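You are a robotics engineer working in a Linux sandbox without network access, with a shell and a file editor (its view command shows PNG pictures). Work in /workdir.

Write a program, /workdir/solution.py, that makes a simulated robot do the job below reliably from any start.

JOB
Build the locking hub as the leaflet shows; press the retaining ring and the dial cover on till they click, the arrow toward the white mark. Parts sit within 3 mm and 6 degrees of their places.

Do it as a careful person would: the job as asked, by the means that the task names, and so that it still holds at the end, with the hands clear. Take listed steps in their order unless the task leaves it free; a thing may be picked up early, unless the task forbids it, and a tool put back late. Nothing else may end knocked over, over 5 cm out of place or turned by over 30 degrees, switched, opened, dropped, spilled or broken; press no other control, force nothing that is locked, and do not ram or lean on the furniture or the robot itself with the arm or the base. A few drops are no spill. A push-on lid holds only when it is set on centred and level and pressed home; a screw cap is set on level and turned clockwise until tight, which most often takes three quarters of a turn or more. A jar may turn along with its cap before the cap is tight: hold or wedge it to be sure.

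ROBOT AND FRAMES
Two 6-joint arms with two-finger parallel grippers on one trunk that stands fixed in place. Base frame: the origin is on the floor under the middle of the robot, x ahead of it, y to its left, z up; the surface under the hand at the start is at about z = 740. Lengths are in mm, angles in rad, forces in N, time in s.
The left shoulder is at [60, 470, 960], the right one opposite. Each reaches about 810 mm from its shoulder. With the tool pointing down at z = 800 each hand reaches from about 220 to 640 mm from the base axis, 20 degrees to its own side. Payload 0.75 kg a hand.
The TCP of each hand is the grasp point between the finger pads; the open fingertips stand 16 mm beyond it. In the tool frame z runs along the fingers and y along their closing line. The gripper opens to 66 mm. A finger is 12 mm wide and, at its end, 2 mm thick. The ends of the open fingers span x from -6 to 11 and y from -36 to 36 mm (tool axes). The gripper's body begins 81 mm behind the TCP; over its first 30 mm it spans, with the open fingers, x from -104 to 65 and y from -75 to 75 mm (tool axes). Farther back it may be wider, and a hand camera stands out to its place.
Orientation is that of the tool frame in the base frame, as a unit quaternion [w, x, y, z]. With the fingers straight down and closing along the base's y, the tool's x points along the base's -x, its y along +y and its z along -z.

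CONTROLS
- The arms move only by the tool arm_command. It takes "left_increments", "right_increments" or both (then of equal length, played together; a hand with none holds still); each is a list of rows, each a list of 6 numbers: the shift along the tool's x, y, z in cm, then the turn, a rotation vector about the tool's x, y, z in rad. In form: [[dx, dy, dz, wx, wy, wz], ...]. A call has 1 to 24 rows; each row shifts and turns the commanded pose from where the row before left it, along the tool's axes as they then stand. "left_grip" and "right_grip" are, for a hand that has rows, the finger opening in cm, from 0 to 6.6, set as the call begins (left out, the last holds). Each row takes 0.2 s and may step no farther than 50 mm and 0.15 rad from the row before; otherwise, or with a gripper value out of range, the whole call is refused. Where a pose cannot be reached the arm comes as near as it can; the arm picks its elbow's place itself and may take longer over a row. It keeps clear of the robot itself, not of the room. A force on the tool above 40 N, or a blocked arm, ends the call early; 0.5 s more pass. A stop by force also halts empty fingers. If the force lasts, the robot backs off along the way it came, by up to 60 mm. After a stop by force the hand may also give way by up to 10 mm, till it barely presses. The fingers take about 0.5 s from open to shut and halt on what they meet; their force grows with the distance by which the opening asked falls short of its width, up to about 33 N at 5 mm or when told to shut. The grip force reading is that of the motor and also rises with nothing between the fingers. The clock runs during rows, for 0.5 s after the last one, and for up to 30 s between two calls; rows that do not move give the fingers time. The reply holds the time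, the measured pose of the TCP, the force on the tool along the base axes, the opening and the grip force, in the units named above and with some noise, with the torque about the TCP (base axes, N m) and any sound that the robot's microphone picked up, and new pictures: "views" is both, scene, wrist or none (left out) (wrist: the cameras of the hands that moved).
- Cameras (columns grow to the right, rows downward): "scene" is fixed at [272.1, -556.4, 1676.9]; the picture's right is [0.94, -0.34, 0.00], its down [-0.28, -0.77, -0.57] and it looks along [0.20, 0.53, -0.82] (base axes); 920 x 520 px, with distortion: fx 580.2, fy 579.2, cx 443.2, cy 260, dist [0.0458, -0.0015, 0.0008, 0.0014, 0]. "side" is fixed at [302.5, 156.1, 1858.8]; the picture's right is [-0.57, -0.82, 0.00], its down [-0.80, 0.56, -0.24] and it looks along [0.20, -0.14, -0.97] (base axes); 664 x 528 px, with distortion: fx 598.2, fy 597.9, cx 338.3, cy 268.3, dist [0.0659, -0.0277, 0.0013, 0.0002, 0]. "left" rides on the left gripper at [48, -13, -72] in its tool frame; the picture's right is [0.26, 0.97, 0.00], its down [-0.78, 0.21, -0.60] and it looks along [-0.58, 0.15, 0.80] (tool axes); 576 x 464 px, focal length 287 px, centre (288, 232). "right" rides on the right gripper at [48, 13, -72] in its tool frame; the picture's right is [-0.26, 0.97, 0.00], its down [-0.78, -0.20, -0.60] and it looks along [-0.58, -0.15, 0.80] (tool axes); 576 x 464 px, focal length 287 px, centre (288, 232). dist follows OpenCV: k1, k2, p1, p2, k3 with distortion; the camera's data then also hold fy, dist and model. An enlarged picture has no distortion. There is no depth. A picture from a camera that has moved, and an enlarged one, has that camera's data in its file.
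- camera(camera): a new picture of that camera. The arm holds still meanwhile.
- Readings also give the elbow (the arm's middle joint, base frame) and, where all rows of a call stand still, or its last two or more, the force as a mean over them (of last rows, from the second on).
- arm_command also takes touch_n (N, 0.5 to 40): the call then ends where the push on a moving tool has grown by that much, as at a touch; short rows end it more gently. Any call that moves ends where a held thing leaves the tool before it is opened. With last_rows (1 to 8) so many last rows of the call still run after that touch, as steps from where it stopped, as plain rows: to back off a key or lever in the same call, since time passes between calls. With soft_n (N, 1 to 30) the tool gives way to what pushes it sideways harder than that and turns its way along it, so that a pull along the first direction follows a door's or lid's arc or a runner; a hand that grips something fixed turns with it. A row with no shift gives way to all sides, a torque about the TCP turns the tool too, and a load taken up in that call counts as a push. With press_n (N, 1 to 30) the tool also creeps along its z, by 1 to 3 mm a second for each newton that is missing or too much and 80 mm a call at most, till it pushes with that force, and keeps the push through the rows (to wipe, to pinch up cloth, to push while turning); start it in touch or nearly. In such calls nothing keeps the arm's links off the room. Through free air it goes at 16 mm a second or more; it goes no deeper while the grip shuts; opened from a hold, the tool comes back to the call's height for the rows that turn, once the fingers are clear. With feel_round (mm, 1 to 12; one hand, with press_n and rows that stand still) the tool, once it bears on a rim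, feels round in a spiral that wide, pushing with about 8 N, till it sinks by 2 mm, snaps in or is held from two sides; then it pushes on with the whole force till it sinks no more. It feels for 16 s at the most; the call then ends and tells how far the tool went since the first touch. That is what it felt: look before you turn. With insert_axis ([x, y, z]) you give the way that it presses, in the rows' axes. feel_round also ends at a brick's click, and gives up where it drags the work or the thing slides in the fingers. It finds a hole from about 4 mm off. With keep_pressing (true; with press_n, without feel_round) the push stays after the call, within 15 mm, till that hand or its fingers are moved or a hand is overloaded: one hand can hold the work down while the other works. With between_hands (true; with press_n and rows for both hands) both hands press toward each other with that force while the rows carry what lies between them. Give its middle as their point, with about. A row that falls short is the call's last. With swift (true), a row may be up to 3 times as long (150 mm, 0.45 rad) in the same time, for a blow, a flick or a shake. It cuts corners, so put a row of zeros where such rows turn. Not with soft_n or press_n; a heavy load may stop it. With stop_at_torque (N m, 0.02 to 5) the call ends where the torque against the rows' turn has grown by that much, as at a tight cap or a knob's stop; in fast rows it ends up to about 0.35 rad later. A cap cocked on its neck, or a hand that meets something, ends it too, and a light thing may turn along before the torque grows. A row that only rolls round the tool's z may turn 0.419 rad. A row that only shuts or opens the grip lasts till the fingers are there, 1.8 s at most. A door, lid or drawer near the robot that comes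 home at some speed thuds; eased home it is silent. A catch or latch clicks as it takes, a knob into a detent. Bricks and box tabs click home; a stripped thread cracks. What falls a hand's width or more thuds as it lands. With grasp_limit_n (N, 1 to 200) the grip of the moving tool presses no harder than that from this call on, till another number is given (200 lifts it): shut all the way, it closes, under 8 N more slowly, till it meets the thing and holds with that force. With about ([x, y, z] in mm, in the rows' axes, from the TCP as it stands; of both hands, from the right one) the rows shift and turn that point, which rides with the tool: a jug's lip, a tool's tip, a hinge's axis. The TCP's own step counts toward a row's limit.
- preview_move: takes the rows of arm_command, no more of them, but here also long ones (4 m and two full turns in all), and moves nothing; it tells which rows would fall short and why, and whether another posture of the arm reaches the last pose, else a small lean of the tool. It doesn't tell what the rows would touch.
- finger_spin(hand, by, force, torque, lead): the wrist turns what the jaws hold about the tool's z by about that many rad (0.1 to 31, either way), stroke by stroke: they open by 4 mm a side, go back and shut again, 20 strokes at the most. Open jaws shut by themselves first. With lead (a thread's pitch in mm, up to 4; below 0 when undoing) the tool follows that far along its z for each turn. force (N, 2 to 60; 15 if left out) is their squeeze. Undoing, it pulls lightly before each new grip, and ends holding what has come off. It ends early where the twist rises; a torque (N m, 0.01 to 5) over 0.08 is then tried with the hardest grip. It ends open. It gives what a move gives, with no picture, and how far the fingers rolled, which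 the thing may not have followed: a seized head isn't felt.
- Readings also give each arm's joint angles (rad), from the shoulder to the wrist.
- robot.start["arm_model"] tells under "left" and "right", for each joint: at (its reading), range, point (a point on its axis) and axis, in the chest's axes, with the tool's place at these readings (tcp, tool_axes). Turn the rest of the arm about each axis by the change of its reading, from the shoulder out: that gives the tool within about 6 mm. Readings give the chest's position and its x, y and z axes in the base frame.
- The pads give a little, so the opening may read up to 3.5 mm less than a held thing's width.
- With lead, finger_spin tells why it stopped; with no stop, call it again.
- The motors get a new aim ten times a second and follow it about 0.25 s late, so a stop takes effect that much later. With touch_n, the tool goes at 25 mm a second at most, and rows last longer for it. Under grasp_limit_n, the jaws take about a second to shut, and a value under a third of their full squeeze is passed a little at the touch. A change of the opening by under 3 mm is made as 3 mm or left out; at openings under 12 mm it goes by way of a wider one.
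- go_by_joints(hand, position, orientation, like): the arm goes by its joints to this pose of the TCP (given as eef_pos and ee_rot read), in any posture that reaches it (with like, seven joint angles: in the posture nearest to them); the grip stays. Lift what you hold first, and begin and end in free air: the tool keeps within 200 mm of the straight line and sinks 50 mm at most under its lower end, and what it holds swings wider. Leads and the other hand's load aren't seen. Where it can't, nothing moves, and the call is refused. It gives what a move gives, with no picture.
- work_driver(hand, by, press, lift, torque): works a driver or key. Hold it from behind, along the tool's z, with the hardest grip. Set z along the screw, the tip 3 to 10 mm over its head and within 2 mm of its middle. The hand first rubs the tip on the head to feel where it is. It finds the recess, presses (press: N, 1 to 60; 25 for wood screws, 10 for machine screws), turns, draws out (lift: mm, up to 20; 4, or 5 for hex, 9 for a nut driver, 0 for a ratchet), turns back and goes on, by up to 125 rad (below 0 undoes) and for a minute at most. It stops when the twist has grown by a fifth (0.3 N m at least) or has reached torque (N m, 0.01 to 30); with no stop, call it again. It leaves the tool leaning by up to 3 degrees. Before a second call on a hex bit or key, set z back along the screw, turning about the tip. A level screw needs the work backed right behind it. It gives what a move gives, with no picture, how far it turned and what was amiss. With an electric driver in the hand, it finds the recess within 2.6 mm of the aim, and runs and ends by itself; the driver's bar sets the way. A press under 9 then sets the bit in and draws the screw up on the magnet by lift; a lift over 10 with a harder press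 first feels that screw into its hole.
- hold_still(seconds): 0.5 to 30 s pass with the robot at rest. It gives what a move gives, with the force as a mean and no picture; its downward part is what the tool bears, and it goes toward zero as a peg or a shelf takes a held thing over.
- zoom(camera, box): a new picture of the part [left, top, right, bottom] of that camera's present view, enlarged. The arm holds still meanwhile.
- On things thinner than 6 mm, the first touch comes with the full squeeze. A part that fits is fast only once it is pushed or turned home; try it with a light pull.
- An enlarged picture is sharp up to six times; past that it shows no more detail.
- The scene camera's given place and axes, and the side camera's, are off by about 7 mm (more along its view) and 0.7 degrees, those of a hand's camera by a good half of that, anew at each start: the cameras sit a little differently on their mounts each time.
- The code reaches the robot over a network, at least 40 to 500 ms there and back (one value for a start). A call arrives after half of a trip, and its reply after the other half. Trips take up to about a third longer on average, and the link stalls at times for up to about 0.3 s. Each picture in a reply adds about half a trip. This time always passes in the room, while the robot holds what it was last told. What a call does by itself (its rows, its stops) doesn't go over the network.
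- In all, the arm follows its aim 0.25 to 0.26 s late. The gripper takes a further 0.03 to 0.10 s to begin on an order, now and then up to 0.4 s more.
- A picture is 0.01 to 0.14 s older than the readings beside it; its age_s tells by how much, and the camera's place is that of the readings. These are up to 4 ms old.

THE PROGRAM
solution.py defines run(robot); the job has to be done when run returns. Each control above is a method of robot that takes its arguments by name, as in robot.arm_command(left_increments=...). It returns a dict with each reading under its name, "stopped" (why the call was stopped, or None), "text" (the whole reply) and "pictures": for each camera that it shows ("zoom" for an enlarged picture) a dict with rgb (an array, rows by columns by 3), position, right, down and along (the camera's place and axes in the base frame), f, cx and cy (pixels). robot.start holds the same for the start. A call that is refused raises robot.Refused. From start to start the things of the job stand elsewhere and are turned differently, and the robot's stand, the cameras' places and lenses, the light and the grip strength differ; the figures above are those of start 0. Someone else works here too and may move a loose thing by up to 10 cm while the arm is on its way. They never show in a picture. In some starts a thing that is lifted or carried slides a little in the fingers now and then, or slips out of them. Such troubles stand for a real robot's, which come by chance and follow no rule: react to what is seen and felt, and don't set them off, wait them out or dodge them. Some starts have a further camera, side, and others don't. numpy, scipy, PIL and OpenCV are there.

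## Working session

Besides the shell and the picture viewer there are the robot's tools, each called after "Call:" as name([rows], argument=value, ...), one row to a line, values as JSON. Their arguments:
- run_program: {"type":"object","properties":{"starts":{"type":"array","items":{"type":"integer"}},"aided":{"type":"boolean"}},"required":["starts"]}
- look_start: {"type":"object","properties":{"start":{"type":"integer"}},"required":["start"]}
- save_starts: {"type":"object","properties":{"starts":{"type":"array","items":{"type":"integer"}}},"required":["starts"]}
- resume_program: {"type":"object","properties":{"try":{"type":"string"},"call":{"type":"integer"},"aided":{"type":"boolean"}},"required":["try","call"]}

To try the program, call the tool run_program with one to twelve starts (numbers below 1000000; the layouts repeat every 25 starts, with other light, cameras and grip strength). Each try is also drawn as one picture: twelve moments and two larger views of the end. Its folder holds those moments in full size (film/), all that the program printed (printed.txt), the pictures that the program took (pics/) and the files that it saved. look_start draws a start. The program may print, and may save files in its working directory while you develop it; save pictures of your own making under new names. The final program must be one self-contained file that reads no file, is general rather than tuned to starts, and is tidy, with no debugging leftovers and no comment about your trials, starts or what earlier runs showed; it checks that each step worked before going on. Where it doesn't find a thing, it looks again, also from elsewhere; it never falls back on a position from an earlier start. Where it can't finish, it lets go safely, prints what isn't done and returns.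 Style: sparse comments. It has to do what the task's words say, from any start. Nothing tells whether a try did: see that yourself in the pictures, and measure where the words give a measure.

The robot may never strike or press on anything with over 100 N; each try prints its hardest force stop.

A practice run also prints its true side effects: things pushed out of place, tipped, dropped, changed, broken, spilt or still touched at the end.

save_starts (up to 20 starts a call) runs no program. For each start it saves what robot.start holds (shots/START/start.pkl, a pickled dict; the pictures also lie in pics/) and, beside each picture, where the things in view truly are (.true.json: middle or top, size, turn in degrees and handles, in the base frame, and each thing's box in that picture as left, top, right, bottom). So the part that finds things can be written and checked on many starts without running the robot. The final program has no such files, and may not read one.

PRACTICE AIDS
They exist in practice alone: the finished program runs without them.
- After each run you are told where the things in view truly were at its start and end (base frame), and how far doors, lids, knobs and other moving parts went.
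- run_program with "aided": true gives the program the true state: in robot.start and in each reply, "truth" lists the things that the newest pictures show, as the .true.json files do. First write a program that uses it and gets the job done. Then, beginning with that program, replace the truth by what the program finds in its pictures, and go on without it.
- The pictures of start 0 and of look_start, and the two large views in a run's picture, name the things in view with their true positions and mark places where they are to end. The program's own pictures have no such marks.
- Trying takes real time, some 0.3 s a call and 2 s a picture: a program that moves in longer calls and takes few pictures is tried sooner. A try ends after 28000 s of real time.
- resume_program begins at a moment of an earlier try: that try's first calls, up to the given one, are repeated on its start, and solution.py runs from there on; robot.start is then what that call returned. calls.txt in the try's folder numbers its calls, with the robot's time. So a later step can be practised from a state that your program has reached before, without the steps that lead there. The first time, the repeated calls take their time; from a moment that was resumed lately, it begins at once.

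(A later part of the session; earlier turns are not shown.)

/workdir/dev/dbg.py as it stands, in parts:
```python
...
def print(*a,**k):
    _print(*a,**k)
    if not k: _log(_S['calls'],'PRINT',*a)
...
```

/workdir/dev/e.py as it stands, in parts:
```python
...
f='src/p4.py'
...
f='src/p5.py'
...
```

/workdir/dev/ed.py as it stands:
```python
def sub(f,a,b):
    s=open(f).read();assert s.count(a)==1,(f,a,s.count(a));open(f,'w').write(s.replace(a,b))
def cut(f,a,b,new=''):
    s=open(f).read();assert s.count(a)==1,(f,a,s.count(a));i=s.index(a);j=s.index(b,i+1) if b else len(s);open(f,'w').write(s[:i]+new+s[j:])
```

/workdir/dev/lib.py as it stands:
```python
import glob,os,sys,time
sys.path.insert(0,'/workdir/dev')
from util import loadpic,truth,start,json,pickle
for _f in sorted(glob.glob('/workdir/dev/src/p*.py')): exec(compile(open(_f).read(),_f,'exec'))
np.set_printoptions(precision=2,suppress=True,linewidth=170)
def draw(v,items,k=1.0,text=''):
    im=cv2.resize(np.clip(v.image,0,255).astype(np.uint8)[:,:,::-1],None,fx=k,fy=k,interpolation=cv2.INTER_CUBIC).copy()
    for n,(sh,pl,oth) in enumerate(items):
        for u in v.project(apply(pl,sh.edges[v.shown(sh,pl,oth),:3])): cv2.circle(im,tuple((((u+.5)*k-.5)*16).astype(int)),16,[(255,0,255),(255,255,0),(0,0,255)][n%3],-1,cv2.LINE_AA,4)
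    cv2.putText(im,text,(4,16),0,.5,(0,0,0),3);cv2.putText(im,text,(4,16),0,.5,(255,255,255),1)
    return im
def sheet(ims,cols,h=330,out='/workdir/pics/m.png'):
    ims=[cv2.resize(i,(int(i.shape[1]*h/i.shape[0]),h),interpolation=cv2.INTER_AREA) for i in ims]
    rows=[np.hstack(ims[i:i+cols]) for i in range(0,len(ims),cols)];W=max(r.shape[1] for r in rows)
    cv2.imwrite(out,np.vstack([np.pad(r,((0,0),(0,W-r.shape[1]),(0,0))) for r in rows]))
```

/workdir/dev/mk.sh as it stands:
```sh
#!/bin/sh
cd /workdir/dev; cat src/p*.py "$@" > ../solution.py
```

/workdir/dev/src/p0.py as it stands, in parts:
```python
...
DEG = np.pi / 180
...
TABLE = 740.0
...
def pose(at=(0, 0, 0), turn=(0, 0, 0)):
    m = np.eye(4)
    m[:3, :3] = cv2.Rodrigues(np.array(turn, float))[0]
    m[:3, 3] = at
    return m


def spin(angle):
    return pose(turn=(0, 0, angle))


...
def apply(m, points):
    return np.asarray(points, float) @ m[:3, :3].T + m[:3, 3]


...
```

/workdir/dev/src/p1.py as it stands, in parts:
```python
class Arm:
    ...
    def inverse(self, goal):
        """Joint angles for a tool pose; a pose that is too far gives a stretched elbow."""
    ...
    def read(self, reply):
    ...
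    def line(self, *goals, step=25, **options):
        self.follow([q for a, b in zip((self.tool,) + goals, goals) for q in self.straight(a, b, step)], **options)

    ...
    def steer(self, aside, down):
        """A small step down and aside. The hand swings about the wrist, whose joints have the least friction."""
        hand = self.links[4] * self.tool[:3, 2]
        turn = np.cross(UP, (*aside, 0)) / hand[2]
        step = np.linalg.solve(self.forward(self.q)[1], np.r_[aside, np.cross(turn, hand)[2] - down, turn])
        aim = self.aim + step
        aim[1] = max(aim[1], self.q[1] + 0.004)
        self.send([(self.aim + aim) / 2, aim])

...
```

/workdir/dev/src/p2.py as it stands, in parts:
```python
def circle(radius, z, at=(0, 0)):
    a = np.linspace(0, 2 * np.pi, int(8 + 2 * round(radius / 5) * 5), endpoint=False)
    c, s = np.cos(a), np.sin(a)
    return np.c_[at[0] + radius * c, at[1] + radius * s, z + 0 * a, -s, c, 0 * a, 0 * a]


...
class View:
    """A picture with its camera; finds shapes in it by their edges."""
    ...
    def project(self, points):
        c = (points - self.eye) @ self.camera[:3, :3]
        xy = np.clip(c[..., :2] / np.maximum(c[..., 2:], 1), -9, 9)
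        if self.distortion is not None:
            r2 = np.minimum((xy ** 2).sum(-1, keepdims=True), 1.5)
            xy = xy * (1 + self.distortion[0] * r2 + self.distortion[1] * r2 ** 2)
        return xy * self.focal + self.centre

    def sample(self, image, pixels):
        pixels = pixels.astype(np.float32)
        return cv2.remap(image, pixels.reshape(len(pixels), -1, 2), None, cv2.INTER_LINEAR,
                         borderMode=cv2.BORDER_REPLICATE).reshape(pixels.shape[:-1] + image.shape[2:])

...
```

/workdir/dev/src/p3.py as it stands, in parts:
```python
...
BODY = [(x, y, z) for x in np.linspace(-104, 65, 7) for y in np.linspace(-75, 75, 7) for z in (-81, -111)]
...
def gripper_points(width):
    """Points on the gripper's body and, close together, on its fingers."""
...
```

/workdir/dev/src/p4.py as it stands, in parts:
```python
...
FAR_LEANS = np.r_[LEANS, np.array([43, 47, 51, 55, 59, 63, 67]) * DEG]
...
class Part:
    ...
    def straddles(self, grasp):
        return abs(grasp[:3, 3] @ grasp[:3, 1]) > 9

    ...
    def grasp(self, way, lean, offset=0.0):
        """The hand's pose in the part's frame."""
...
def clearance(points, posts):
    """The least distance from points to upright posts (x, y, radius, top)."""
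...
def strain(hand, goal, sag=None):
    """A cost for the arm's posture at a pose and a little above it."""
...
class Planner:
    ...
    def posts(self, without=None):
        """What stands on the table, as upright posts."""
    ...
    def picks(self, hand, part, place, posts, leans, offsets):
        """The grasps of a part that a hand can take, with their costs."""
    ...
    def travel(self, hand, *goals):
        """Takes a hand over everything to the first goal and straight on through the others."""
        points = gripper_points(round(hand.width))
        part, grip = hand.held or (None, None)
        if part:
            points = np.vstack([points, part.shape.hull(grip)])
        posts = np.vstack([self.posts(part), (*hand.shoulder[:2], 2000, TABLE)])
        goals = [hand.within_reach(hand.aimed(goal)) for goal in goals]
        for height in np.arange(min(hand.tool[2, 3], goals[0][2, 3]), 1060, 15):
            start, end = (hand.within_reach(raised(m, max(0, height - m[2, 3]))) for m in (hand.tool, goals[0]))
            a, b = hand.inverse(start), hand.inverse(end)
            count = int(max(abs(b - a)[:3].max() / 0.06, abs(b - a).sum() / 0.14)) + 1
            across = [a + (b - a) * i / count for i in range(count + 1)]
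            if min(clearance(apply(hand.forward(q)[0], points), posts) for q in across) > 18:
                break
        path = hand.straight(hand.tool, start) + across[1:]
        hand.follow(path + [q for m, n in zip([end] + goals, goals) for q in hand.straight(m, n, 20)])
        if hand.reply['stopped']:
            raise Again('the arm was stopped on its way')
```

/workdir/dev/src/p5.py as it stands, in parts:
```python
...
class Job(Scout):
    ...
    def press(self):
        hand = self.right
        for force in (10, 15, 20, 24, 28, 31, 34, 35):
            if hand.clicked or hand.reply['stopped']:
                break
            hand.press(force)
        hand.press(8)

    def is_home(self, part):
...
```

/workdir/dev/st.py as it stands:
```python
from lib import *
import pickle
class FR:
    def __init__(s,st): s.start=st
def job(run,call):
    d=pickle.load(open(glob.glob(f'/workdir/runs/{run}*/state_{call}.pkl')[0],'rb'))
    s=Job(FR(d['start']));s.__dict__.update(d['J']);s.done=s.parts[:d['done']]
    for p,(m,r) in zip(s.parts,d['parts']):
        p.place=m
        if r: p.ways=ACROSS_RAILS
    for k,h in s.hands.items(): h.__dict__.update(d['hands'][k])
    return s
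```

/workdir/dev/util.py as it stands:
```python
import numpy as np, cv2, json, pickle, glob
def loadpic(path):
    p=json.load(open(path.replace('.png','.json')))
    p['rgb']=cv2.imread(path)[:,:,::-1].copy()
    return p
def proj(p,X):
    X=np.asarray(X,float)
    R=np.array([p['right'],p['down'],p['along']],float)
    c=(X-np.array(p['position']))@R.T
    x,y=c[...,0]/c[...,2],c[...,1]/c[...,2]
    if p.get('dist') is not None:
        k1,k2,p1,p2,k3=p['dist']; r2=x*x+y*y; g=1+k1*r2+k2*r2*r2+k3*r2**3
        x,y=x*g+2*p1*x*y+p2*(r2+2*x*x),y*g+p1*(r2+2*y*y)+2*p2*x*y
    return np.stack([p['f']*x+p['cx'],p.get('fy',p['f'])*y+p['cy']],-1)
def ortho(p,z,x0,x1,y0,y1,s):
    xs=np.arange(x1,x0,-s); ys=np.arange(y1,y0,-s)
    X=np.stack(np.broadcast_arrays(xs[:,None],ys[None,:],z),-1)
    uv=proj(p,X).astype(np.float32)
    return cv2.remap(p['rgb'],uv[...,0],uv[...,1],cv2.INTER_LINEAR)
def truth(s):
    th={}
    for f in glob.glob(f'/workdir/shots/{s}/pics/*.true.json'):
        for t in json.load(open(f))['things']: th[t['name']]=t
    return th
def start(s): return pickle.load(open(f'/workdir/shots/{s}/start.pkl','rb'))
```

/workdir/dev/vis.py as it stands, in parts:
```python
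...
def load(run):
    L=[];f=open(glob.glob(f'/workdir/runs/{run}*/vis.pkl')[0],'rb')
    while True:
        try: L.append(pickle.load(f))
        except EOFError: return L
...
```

```bash
cd /workdir/dev; cat > t22.py <<'E'
from lib import *
ims=[]
for n in (0,1,3,4):
    p,T=pickle.load(open('/workdir/runs/055_start14/g%d.pkl'%n,'rb'));v=View(p)
    e=apply(inv(T),v.eye);ax=0 if abs(e[1])>abs(e[0]) else 1
    u=np.arange(-120,120,0.3);z=np.arange(-170,30,0.3)
    P=np.zeros((len(z),len(u),3));P[...,ax]=u;P[...,2]=z[:,None]
    im=v.sample(v.image,v.project(apply(T,P.reshape(-1,3)).reshape(P.shape)));im=(255*(im/255)**0.55).astype(np.uint8)[:,:,::-1].copy()
    for a in range(-120,121,20): cv2.line(im,(int((a+120)/.3),0),(int((a+120)/.3),12),(0,0,255));cv2.putText(im,str(a),(int((a+120)/.3)-10,24),0,.4,(0,0,255))
    for a in range(-160,21,20):
        cv2.putText(im,str(a),(2,int((a+170)/.3)),0,.4,(0,0,255))
        for b in range(-120,121,20): cv2.circle(im,(int((b+120)/.3),int((a+170)/.3)),2,(0,255,255),-1)
    cv2.putText(im,'xy'[ax]+' eye %s'%e.round(),(60,50),0,.6,(255,0,0),2);ims.append(im)
sheet(ims,2,600)
E
python3 t22.py
```

```text
(no output)
```

View /workdir/pics/m.png

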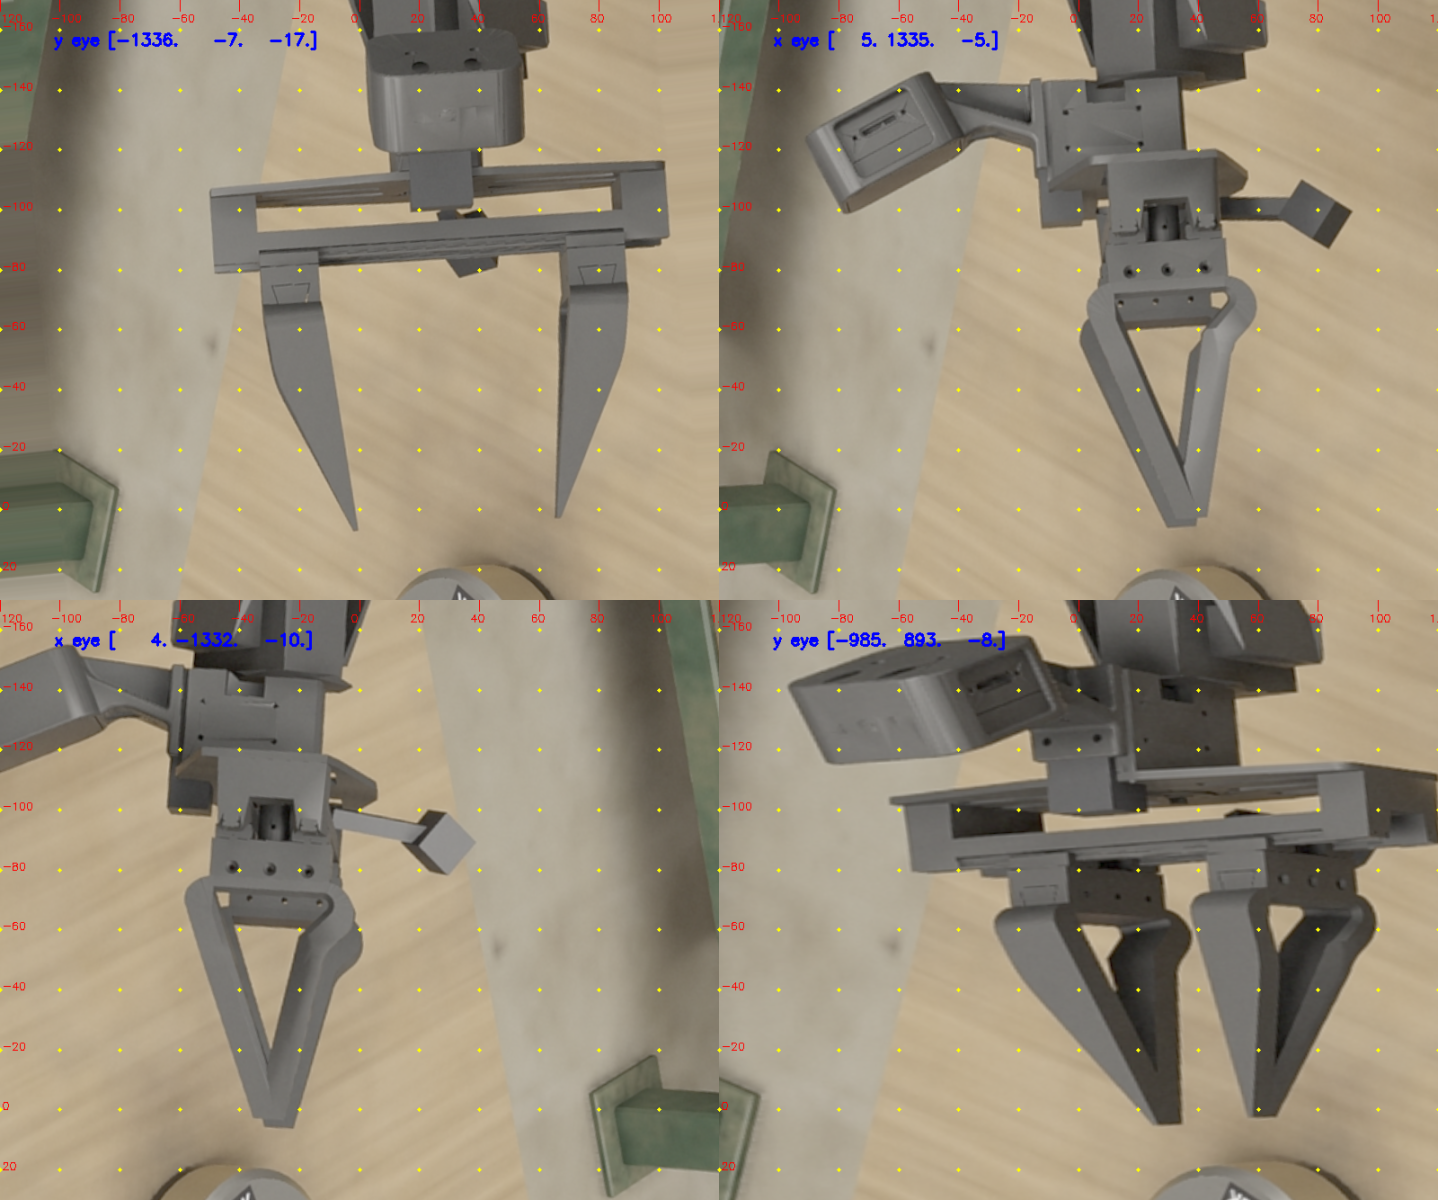

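```bash
cd /workdir/dev; echo '{}' > cfg.json; cat > t23.py <<'E'
from st import *
st=pickle.load(open('/workdir/shots/14/start.pkl','rb'));s=Job(FR(st));s.hub=pose((560,-150,828),(0,0,np.pi))
def block(xs,ys,zs,step=12):
    return [(x,y,z) for x in np.linspace(*xs,int((xs[1]-xs[0])/step)+2) for y in np.linspace(*ys,int((ys[1]-ys[0])/step)+2) for z in zs]
import lib
TRUE=block((-21,21),(-75,75),(-81,))+block((-33,33),(-75,75),(-104,))+block((-110,-60),(-26,26),(-97,))+block((46,65),(3,24),(-66,-85))
lib.BODY[:]=TRUE;gripper_points.cache_clear()
p=s.parts[1];h=s.right
for err in (-12,0,12):
  p.place=pose((683,-102,771),(0,13*DEG,0))@spin(169*DEG+90*DEG);posts=s.posts(p);h.shoulder=np.array([60,-470,960.])+err*np.array([.86,.51,0])
  for inset in (0,8,14,18):
    for depth in (5,8,11):
      p.depth=depth;best=[]
      for way in np.arange(0,360,7.5)*DEG:
        for lean in np.r_[np.arange(25,62,2),-np.arange(25,62,2)]*DEG:
            g=spin(way)@pose((-inset*np.sign(lean),0,0))@p.grasp(0,lean);G=p.place@g;c=strain(h,G)
            if c<100: best.append((clearance(apply(G,gripper_points(62)),posts),c,lean/DEG,np.arctan2(G[1,2],G[0,2])/DEG,np.arccos(-G[2,2])/DEG,h.inverse(G)))
      best.sort(key=lambda b:-b[0]);print(err,inset,depth,' | '.join('%.1f c%.0f l%.0f az%.0f L%.0f %s'%b for b in best[:2]))
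E
python3 t23.py
```

```text
-12 0 5 -27.2 c25 l61 az22 L49 [ 0.57 -0.18  0.52 -0.35  0.41  0.55] | -28.8 c24 l59 az31 L48 [ 0.53 -0.18  0.52  0.03  0.41  0.1 ]
-12 0 8 -26.7 c28 l61 az22 L49 [ 0.57 -0.17  0.51 -0.35  0.41  0.55] | -28.2 c27 l59 az31 L48 [ 0.53 -0.17  0.51  0.03  0.41  0.1 ]
-12 0 11 -27.1 c30 l61 az22 L49 [ 0.57 -0.17  0.52 -0.36  0.4   0.55] | -28.5 c29 l59 az31 L48 [ 0.53 -0.17  0.51  0.03  0.4   0.1 ]
-12 8 5 -22.2 c24 l61 az14 L48 [ 0.61 -0.18  0.52 -0.61  0.51  0.86] | -22.2 c30 l59 az14 L46 [ 0.61 -0.17  0.47 -0.52  0.56  0.78]
-12 8 8 -21.8 c27 l61 az14 L48 [ 0.61 -0.17  0.51 -0.61  0.51  0.86] | -26.6 c24 l59 az48 L50 [ 0.45 -0.18  0.54  0.69  0.48 -0.69]
-12 8 11 -21.9 c29 l61 az14 L48 [ 0.61 -0.17  0.51 -0.61  0.5   0.87] | -27.1 c26 l59 az48 L50 [ 0.45 -0.18  0.55  0.69  0.47 -0.7 ]
-12 14 5 -12.3 c29 l59 az56 L51 [ 0.4  -0.17  0.52  0.86  0.6  -0.93] | -12.8 c25 l61 az56 L53 [ 0.4  -0.18  0.56  0.95  0.56 -1.02]
-12 14 8 -13.2 c28 l61 az56 L53 [ 0.4  -0.17  0.55  0.95  0.56 -1.02] | -19.1 c25 l-59 az56 L51 [ 0.41 -0.17  0.54  0.89  0.58  2.18]
-12 14 11 -14.9 c29 l61 az56 L53 [ 0.4  -0.17  0.56  0.96  0.55 -1.03] | -23.9 c18 l61 az14 L48 [ 0.62 -0.2   0.58 -0.65  0.48  0.92]
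-12 18 5 -8.5 c31 l61 az5 L48 [ 0.66 -0.17  0.47 -0.74  0.65  1.06] | -12.1 c27 l57 az57 L49 [ 0.4  -0.18  0.51  0.79  0.63 -0.87]
-12 18 8 -12.6 c30 l57 az57 L49 [ 0.4  -0.17  0.5   0.79  0.63 -0.87] | -13.2 c25 l59 az56 L51 [ 0.4  -0.18  0.55  0.88  0.58 -0.96]
-12 18 11 -13.7 c26 l59 az56 L51 [ 0.4  -0.18  0.55  0.89  0.58 -0.97] | -14.7 c23 l61 az56 L53 [ 0.4  -0.19  0.6   0.99  0.54 -1.07]
0 0 5 -11.4 c28 l61 az56 L53 [ 0.41 -0.17  0.55  0.95  0.55 -1.01] | -17.7 c26 l57 az14 L44 [ 0.6  -0.18  0.48 -0.47  0.58  0.73]
0 0 8 -17.2 c30 l57 az14 L44 [ 0.6  -0.17  0.46 -0.47  0.58  0.73] | -17.5 c24 l59 az14 L46 [ 0.61 -0.18  0.52 -0.54  0.53  0.8 ]
0 0 11 -17.6 c25 l59 az14 L46 [ 0.61 -0.18  0.52 -0.55  0.52  0.81] | -17.8 c21 l61 az14 L48 [ 0.61 -0.19  0.57 -0.65  0.47  0.91]
0 8 5 -7.4 c29 l59 az5 L46 [ 0.65 -0.17  0.47 -0.68  0.66  1.  ] | -9.6 c20 l-55 az57 L47 [ 0.41 -0.18  0.53  0.76  0.64  2.3 ]
0 8 8 -9.3 c27 l61 az5 L48 [ 0.65 -0.18  0.51 -0.76  0.62  1.08] | -10.9 c25 l57 az57 L49 [ 0.41 -0.18  0.54  0.81  0.61 -0.89]
0 8 11 -10.6 c28 l61 az5 L48 [ 0.65 -0.17  0.52 -0.77  0.62  1.09] | -11.4 c26 l57 az57 L49 [ 0.41 -0.18  0.54  0.82  0.61 -0.9 ]
0 14 5 -7.8 c19 l59 az5 L46 [ 0.65 -0.21  0.54 -0.7   0.64  1.04] | -7.8 c23 l57 az5 L44 [ 0.65 -0.19  0.49 -0.63  0.69  0.96]
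0 14 8 -7.4 c24 l-51 az59 L43 [ 0.41 -0.17  0.47  0.64  0.72  2.4 ] | -7.8 c25 l57 az5 L44 [ 0.65 -0.18  0.48 -0.63  0.69  0.96]
0 14 11 -7.9 c26 l-51 az59 L43 [ 0.41 -0.17  0.47  0.65  0.72  2.4 ] | -8.7 c19 l-53 az58 L45 [ 0.41 -0.19  0.53  0.72  0.66  2.33]
0 18 5 -7.9 c15 l59 az5 L46 [ 0.66 -0.23  0.58 -0.72  0.63  1.06] | -8.0 c17 l57 az5 L44 [ 0.65 -0.21  0.53 -0.64  0.67  0.98]
0 18 8 -7.9 c19 l57 az5 L44 [ 0.65 -0.2   0.52 -0.65  0.67  0.99] | -8.0 c23 l55 az5 L42 [ 0.65 -0.19  0.47 -0.57  0.72  0.91]
0 18 11 -7.9 c25 l55 az5 L42 [ 0.65 -0.18  0.47 -0.58  0.72  0.92] | -8.8 c20 l57 az5 L44 [ 0.65 -0.2   0.52 -0.65  0.67  0.99]
12 0 5 -4.5 c30 l55 az5 L42 [ 0.63 -0.17  0.43 -0.55  0.73  0.88] | -4.7 c23 l57 az5 L44 [ 0.64 -0.19  0.49 -0.63  0.68  0.95]
12 0 8 -4.5 c26 l57 az5 L44 [ 0.64 -0.18  0.48 -0.63  0.67  0.96] | -5.6 c22 l59 az5 L46 [ 0.64 -0.19  0.53 -0.71  0.63  1.03]
12 0 11 -4.9 c28 l57 az5 L44 [ 0.64 -0.17  0.48 -0.63  0.67  0.96] | -8.4 c23 l59 az5 L46 [ 0.64 -0.19  0.54 -0.71  0.63  1.04]
12 8 5 -5.0 c30 l55 az65 L49 [ 0.37 -0.17  0.49  0.86  0.76 -1.01] | -5.9 c25 l57 az65 L51 [ 0.37 -0.18  0.55  0.93  0.73 -1.09]
12 8 8 -6.6 c21 l53 az5 L40 [ 0.64 -0.19  0.46 -0.52  0.74  0.86] | -6.7 c28 l57 az65 L51 [ 0.37 -0.17  0.54  0.93  0.72 -1.09]
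12 8 11 -6.6 c23 l53 az5 L40 [ 0.64 -0.18  0.46 -0.52  0.74  0.86] | -6.7 c19 l55 az5 L42 [ 0.64 -0.2   0.52 -0.59  0.69  0.93]
12 14 5 -2.9 c30 l57 az-4 L44 [ 0.68 -0.17  0.44 -0.71  0.82  1.11] | -5.0 c25 l59 az-4 L46 [ 0.69 -0.18  0.49 -0.78  0.79  1.18]
12 14 8 -6.3 c24 l-45 az61 L38 [ 0.42 -0.17  0.43  0.52  0.84  2.51] | -6.7 c15 l-47 az60 L39 [ 0.41 -0.2   0.5   0.57  0.77  2.46]
12 14 11 -6.9 c26 l-45 az61 L38 [ 0.42 -0.17  0.42  0.52  0.84  2.51] | -7.3 c17 l-47 az60 L39 [ 0.41 -0.19  0.5   0.58  0.77  2.45]
12 18 5 -3.5 c28 l55 az-4 L42 [ 0.68 -0.17  0.43 -0.66  0.85  1.07] | -4.5 c23 l57 az-4 L44 [ 0.69 -0.19  0.49 -0.73  0.81  1.13]
12 18 8 -4.5 c26 l57 az-4 L44 [ 0.69 -0.18  0.48 -0.73  0.81  1.13] | -7.3 c22 l59 az-4 L46 [ 0.69 -0.19  0.52 -0.8   0.77  1.2 ]
12 18 11 -7.5 c27 l57 az-4 L44 [ 0.69 -0.18  0.48 -0.73  0.8   1.14] | -7.9 c10 l55 az5 L42 [ 0.65 -0.25  0.62 -0.63  0.65  0.99]
```

```bash
cd /workdir/dev; cat > t24.py <<'E'
exec(open('t23.py').read().split('for err in')[0])
for err in (-12,0,12):
  p.place=pose((683,-102,771),(0,13*DEG,0));posts=s.posts(p);h.shoulder=np.array([60,-470,960.])+err*np.array([.86,.51,0])
  for name,pt,w in (('top',(-16,-10,0),0),('bore',(0,0,-5),0),('borenear',(-4,-7,-5),0),('wall',(-16,-10,-5),24),('wall-y',(0,-19,-5),24)):
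      tip=apply(p.place,pt);best=[]
      for az in np.arange(-20,85,7.5)*DEG:
        for lean in np.arange(25,58,3)*DEG:
          for roll in np.arange(-180,180,15)*DEG:
            G=pose(tip,(0,0,az))@pose(turn=(0,np.pi-lean,0))@spin(roll)@pose((-3,0,-16));c=strain(h,G)
            if c<100: best.append((clearance(apply(G,gripper_points(w)),posts),c,lean/DEG,az/DEG,roll/DEG))
      best.sort(key=lambda b:-b[0]);print(err,name,' | '.join('%.1f c%.0f l%.0f az%.0f r%.0f'%b for b in best[:4]))
E
python3 t24.py
```

```text
-12 top -3.6 c21 l52 az63 r105 | -3.9 c16 l46 az55 r90 | -4.0 c15 l40 az48 r75 | -4.8 c22 l43 az55 r90
-12 bore -13.9 c27 l49 az48 r75 | -14.1 c21 l52 az48 r75 | -14.1 c30 l43 az32 r45 | -15.4 c23 l46 az40 r60
-12 borenear -8.3 c21 l46 az48 r75 | -9.9 c27 l52 az55 r90 | -10.5 c29 l49 az55 r-90 | -11.3 c20 l43 az40 r60
-12 wall -6.0 c23 l43 az55 r90 | -7.9 c22 l52 az63 r105 | -7.9 c16 l40 az48 r75 | -8.0 c16 l46 az55 r90
-12 wall-y -6.6 c28 l43 az48 r90 | -7.0 c20 l52 az55 r105 | -7.2 c29 l43 az48 r0 | -7.9 c24 l52 az55 r-75
0 top 1.7 c23 l40 az63 r-90 | 0.2 c26 l34 az55 r-105 | 0.2 c17 l37 az55 r75 | -0.4 c12 l37 az55 r-105
0 bore -7.4 c30 l46 az55 r90 | -7.6 c19 l52 az55 r90 | -7.7 c23 l49 az55 r90 | -8.4 c19 l40 az40 r60
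0 borenear -4.8 c16 l40 az48 r75 | -4.8 c24 l43 az55 r90 | -4.9 c17 l46 az55 r90 | -5.2 c30 l49 az63 r-75
0 wall -3.1 c25 l34 az55 r-105 | -4.1 c15 l34 az48 r75 | -4.6 c24 l40 az63 r-90 | -4.7 c7 l37 az48 r75
0 wall-y -2.7 c24 l34 az32 r60 | -3.4 c18 l37 az48 r-180 | -3.7 c27 l40 az55 r-90 | -3.7 c14 l40 az48 r0
12 top 6.2 c26 l34 az63 r90 | 5.4 c13 l37 az63 r90 | 3.7 c21 l31 az55 r75 | 3.6 c24 l43 az70 r15
12 bore -1.0 c33 l43 az63 r-90 | -2.1 c22 l40 az55 r75 | -2.4 c25 l37 az10 r15 | -2.6 c18 l49 az63 r105
12 borenear 2.8 c25 l40 az63 r-90 | -0.6 c20 l43 az63 r-90 | -0.6 c12 l46 az63 r105 | -0.9 c18 l37 az55 r0
12 wall -1.8 c18 l28 az48 r-120 | -2.7 c20 l31 az55 r75 | -2.7 c8 l34 az55 r75 | -2.8 c19 l28 az18 r30
12 wall-y 2.2 c22 l43 az63 r15 | 0.7 c16 l37 az55 r0 | -0.5 c14 l31 az32 r60 | -0.6 c23 l34 az55 r-180
```

```bash
cd /workdir/dev; cat > t25.py <<'E'
from st import *
s=job('054_start208',0) if glob.glob('/workdir/runs/054_start208/state_0.pkl') else None
c=sorted(int(f.split('_')[-1][:-4]) for f in glob.glob('/workdir/runs/054_start208/state_*.pkl'));s=job('054_start208',c[1]);h=s.hands['left']
for q in s.parts: q.place=None
s.board=np.zeros((0,4))
for k in (1,3,6,7):
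  p=s.parts[k]
  for sg in (-4,0,4):
    h.sag=pose(turn=(0,sg*DEG,0));out=[]
    for r in range(700,800,5):
        p.place=pose((60+r*np.cos(.3),470-r*np.sin(.3),TABLE+p.shape.height));f=s.picks(h,p,p.place,s.posts(p),FAR_LEANS,p.offsets)
        if f: out.append('%d:%.0f/%.0f%s'%(r,f[0][0],np.arccos(-f[0][1][2,2])/DEG,'w'*int(p.straddles(f[0][1]))))
    print(p.name,sg,*out)
import collections
for d in sorted(glob.glob('/workdir/runs/05[24]_*')+glob.glob('/workdir/runs/049_*')):
    for l in open(d+'/log.txt'):
        if 'plan (' in l and 'lean' in l and int(l.split('lean')[1].split()[0])>=50: print(d[-8:],l.strip()[:110])
E
python3 t25.py
```

```text
drive gear -4 700:6/43 705:7/43 710:9/47 715:11/51 720:12/51 725:16/51 730:19/55 735:24/55 740:30/59 745:50/59w
drive gear 0 700:6/39 705:7/39 710:9/43 715:11/47 720:12/47 725:16/51 730:19/51 735:25/51 740:30/55 745:49/55w
drive gear 4 700:5/34 705:8/34 710:10/39 715:11/43 720:12/43 725:16/47 730:19/47 735:25/47 740:31/51 745:49/51w
return spring -4 700:6/43 705:7/43 710:10/47 715:12/51 720:14/51 725:18/55 730:22/55 735:28/55 740:48/59w
return spring 0 700:6/39 705:8/39 710:10/43 715:12/47 720:14/47 725:18/51 730:22/51 735:28/51 740:46/55w
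return spring 4 700:6/37 705:6/37 710:9/37 715:12/43 720:14/43 725:18/47 730:22/47 735:28/47 740:35/51
dial spring -4 700:6/43 705:8/43 710:10/47 715:13/51 720:15/51 725:19/55 730:23/55 735:30/55
dial spring 0 700:6/39 705:8/39 710:11/43 715:13/47 720:15/47 725:19/51 730:23/51 735:30/51
dial spring 4 700:6/37 705:7/37 710:10/37 715:13/43 720:15/43 725:19/47 730:23/47 735:30/47
dial cover -4 700:6/44 705:6/44 710:7/44 715:11/51 720:11/55 725:13/55 730:15/59 735:18/63 740:23/63 745:31/67
dial cover 0 700:6/44 705:6/44 710:6/44 715:6/44 720:9/44 725:12/51 730:14/55 735:18/55 740:22/59 745:30/59
dial cover 4 700:5/37 705:6/37 710:6/44 715:6/44 720:6/44 725:8/44 730:12/44 735:17/51 740:22/55 745:29/55
start123 90 plan (0) left lean 55 q [-0.44 -0.19  0.67 -1.09  0.3   1.14] spot [360.  40.]
start123 94 plan (0) left lean 55 q [-0.42 -0.19  0.64 -1.03  0.33  1.13] spot [360.  40.]
start123 107 plan (0) left lean 55 q [-0.42 -0.2   0.66 -1.    0.27  1.1 ] spot [360.  40.]
start123 110 plan (0) left lean 55 q [-0.57 -0.18  0.62  0.9   0.35 -1.14] spot [360.  40.]
start123 138 plan (0) left lean 51 q [-0.45 -0.21  0.66 -0.67  0.33  0.72] spot [360.  40.]
start123 142 plan (0) left lean 55 q [-0.58 -0.2   0.65  0.96  0.37 -1.22] spot [360.  40.]
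start102 86 plan (0) left lean 51 q [-0.6  -0.25  0.58  0.1   0.62 -0.17] spot [440.   0.]
start102 90 plan (0) left lean 51 q [-0.6  -0.24  0.56  0.11  0.66 -0.23] spot [440.   0.]
start108 80 plan (0) left lean 55 q [-0.37 -0.22  0.67 -0.42  0.25  0.44] spot [400. -60.]
start108 84 plan (0) left lean 51 q [-0.39 -0.21  0.63 -0.5   0.36  0.56] spot [400. -60.]
start108 96 plan (0) left lean 55 q [-0.37 -0.22  0.67 -0.37  0.24  0.41] spot [400. -60.]
start108 99 plan (0) left lean 51 q [-0.39 -0.22  0.64 -0.5   0.36  0.56] spot [400. -60.]
start108 111 plan (0) left lean 55 q [-0.37 -0.22  0.66 -0.32  0.25  0.36] spot [400. -60.]
start108 114 plan (0) left lean 51 q [-0.38 -0.21  0.63 -0.49  0.36  0.54] spot [400. -60.]
start108 117 plan (0) left lean 55 q [-0.34 -0.19  0.64 -0.61  0.24  0.68] spot [340. -20.]
start202 130 plan (0) left lean 51 q [-0.6  -0.24  0.56  0.1   0.67 -0.22] spot [440.   0.]
start208 81 plan (0) left lean 51 q [-0.36 -0.2   0.6  -0.38  0.35  0.38] spot [400. -60.]
start208 85 plan (0) left lean 51 q [-0.38 -0.21  0.64 -0.51  0.35  0.57] spot [400. -60.]
start208 88 plan (0) left lean 55 q [-0.34 -0.19  0.65 -0.65  0.23  0.71] spot [340. -20.]
start217 89 plan (0) left lean 55 q [-0.34 -0.21  0.66 -0.7   0.25  0.79] spot [400.  20.]
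start217 93 plan (0) left lean 55 q [-0.3  -0.2   0.65 -0.82  0.3   0.96] spot [400.  20.]
start224 77 plan (0) left lean 55 q [-0.42 -0.18  0.6  -0.68  0.28  0.77] spot [420.  40.]
start224 81 plan (0) left lean 55 q [-0.42 -0.2   0.63 -0.61  0.26  0.68] spot [420.  40.]
```

```bash
cd /workdir/dev; cat > t26.py <<'E'
import glob,re,numpy as np
for d in sorted(glob.glob('/workdir/runs/0[345]*_start*')):
    try: L=open(d+'/log.txt').read().split('\n')
    except: continue
    looks=[];hand=None
    for i,l in enumerate(L):
        if re.match(r'\d+ fit ',l): looks=[]
        m=re.match(r'\s+v\d+ (\w+) r(50|30|45|7) ([\d.]+) \[([^\]]*)\]',l)
        if m and float(m[3])>0.5: looks.append((m[2],np.array(m[4].split(),float)))
        m=re.match(r'\d+ pick (\w+) (\w+ \w+)',l)
        if m: hand,name=m[1],m[2]
        m=re.match(r'\s+T (\w+ \w+) \[([^\]]*)\]',l)
        if m and hand and m[1]==name and looks:
            t=np.array(m[2].split(','),float);sh=np.array([60,470 if hand=='left' else -470]);r=np.linalg.norm(t[:2]-sh)
            if r>700: print(d[-12:],name,hand,'true r %.0f z %.0f'%(r,t[2]),' '.join('r%s:%+.0f/%.0f'%(a,np.linalg.norm(p[:2]-sh)-r,p[2]) for a,p in looks[-4:]))
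            hand=None;looks=[]
E
python3 t26.py
```

```text
s/035_start7 drive gear right true r 703 z 760 r50:-1/768
s/035_start9 drive gear left true r 720 z 758 r50:+3/766 r50:-5/768 r50:-4/768 r50:+2/766
/036_start10 drive gear left true r 715 z 753 r50:+2/766
/036_start11 dial spring right true r 702 z 746 r50:+1/748
/036_start17 drive gear left true r 730 z 753 r50:-1/763
/037_start15 drive gear left true r 717 z 763 r50:+1/779 r30:+0/779 r7:+2/781
/037_start17 drive gear left true r 729 z 753 r50:-0/763 r30:+5/765
s/037_start8 drive gear left true r 726 z 778 r50:+1/766 r30:+8/764 r7:+6/762
/038_start42 drive gear left true r 728 z 753 r50:-1/762 r30:+5/765 r7:+4/763
/048_start23 drive gear left true r 732 z 753 r50:+2/768 r30:+3/772
049_start115 drive gear left true r 717 z 793 r50:+1/778 r30:+2/782 r7:+2/782
049_start123 drive gear left true r 730 z 753 r50:+1/767 r30:+5/772 r50:-0/767 r30:-3/764
049_start123 drive gear left true r 725 z 753 r50:+2/767 r30:-4/764 r7:-2/762
052_start108 drive gear left true r 728 z 753 r50:-6/764 r50:-5/764 r30:+6/764 r30:+5/764
052_start111 dial spring right true r 701 z 746 r50:+1/748 r30:+2/748 r7:+2/748
053_start109 drive gear left true r 719 z 758 r7:-0/768 r50:-0/770 r30:+1/771 r7:+1/771
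054_start208 drive gear left true r 728 z 753 r50:-5/764 r45:+6/765 r45:+7/765 r7:+4/762
054_start209 drive gear left true r 717 z 758 r50:+5/767 r45:+1/767 r7:+1/767
054_start210 drive gear left true r 715 z 778 r50:-0/765 r45:-0/764 r7:+1/764
054_start217 drive gear left true r 728 z 753 r50:+1/763 r45:+5/765
054_start224 drive gear left true r 734 z 788 r50:+1/774 r45:+4/775
```

```bash
cd /workdir/dev; cat > e.py <<'E'
from ed import *
sub('src/p1.py',"        aim = self.aim + step\n","        aim = self.aim + step / max(1, abs(step).max() / 0.2)\n")
sub('src/p5.py','''            if hand.clicked or hand.reply['stopped']:
                break
            hand.press(force)
        hand.press(8)
''','''            if hand.reply['stopped']:
                return
            if hand.clicked:
                break
            hand.press(force)
        hand.press(8)
''')
E
python3 e.py; ./mk.sh dbg.py; cat > chk.py <<'E'
import glob,sys,re
for d in sorted(glob.glob('/workdir/runs/%s*'%sys.argv[1])):
    L=open(d+'/log.txt').read().split('\n')
    print(d[-12:],*[re.sub(r'PRINT Trying again: the ','',l) for l in L if 'PRINT' in l],*['F@'+l.split()[0] for l in L if '!!' in l and 'its limit' in l],'pushes',sum(' push ' in l for l in L),sep=' | ')
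E
```

```text
(no output)
```

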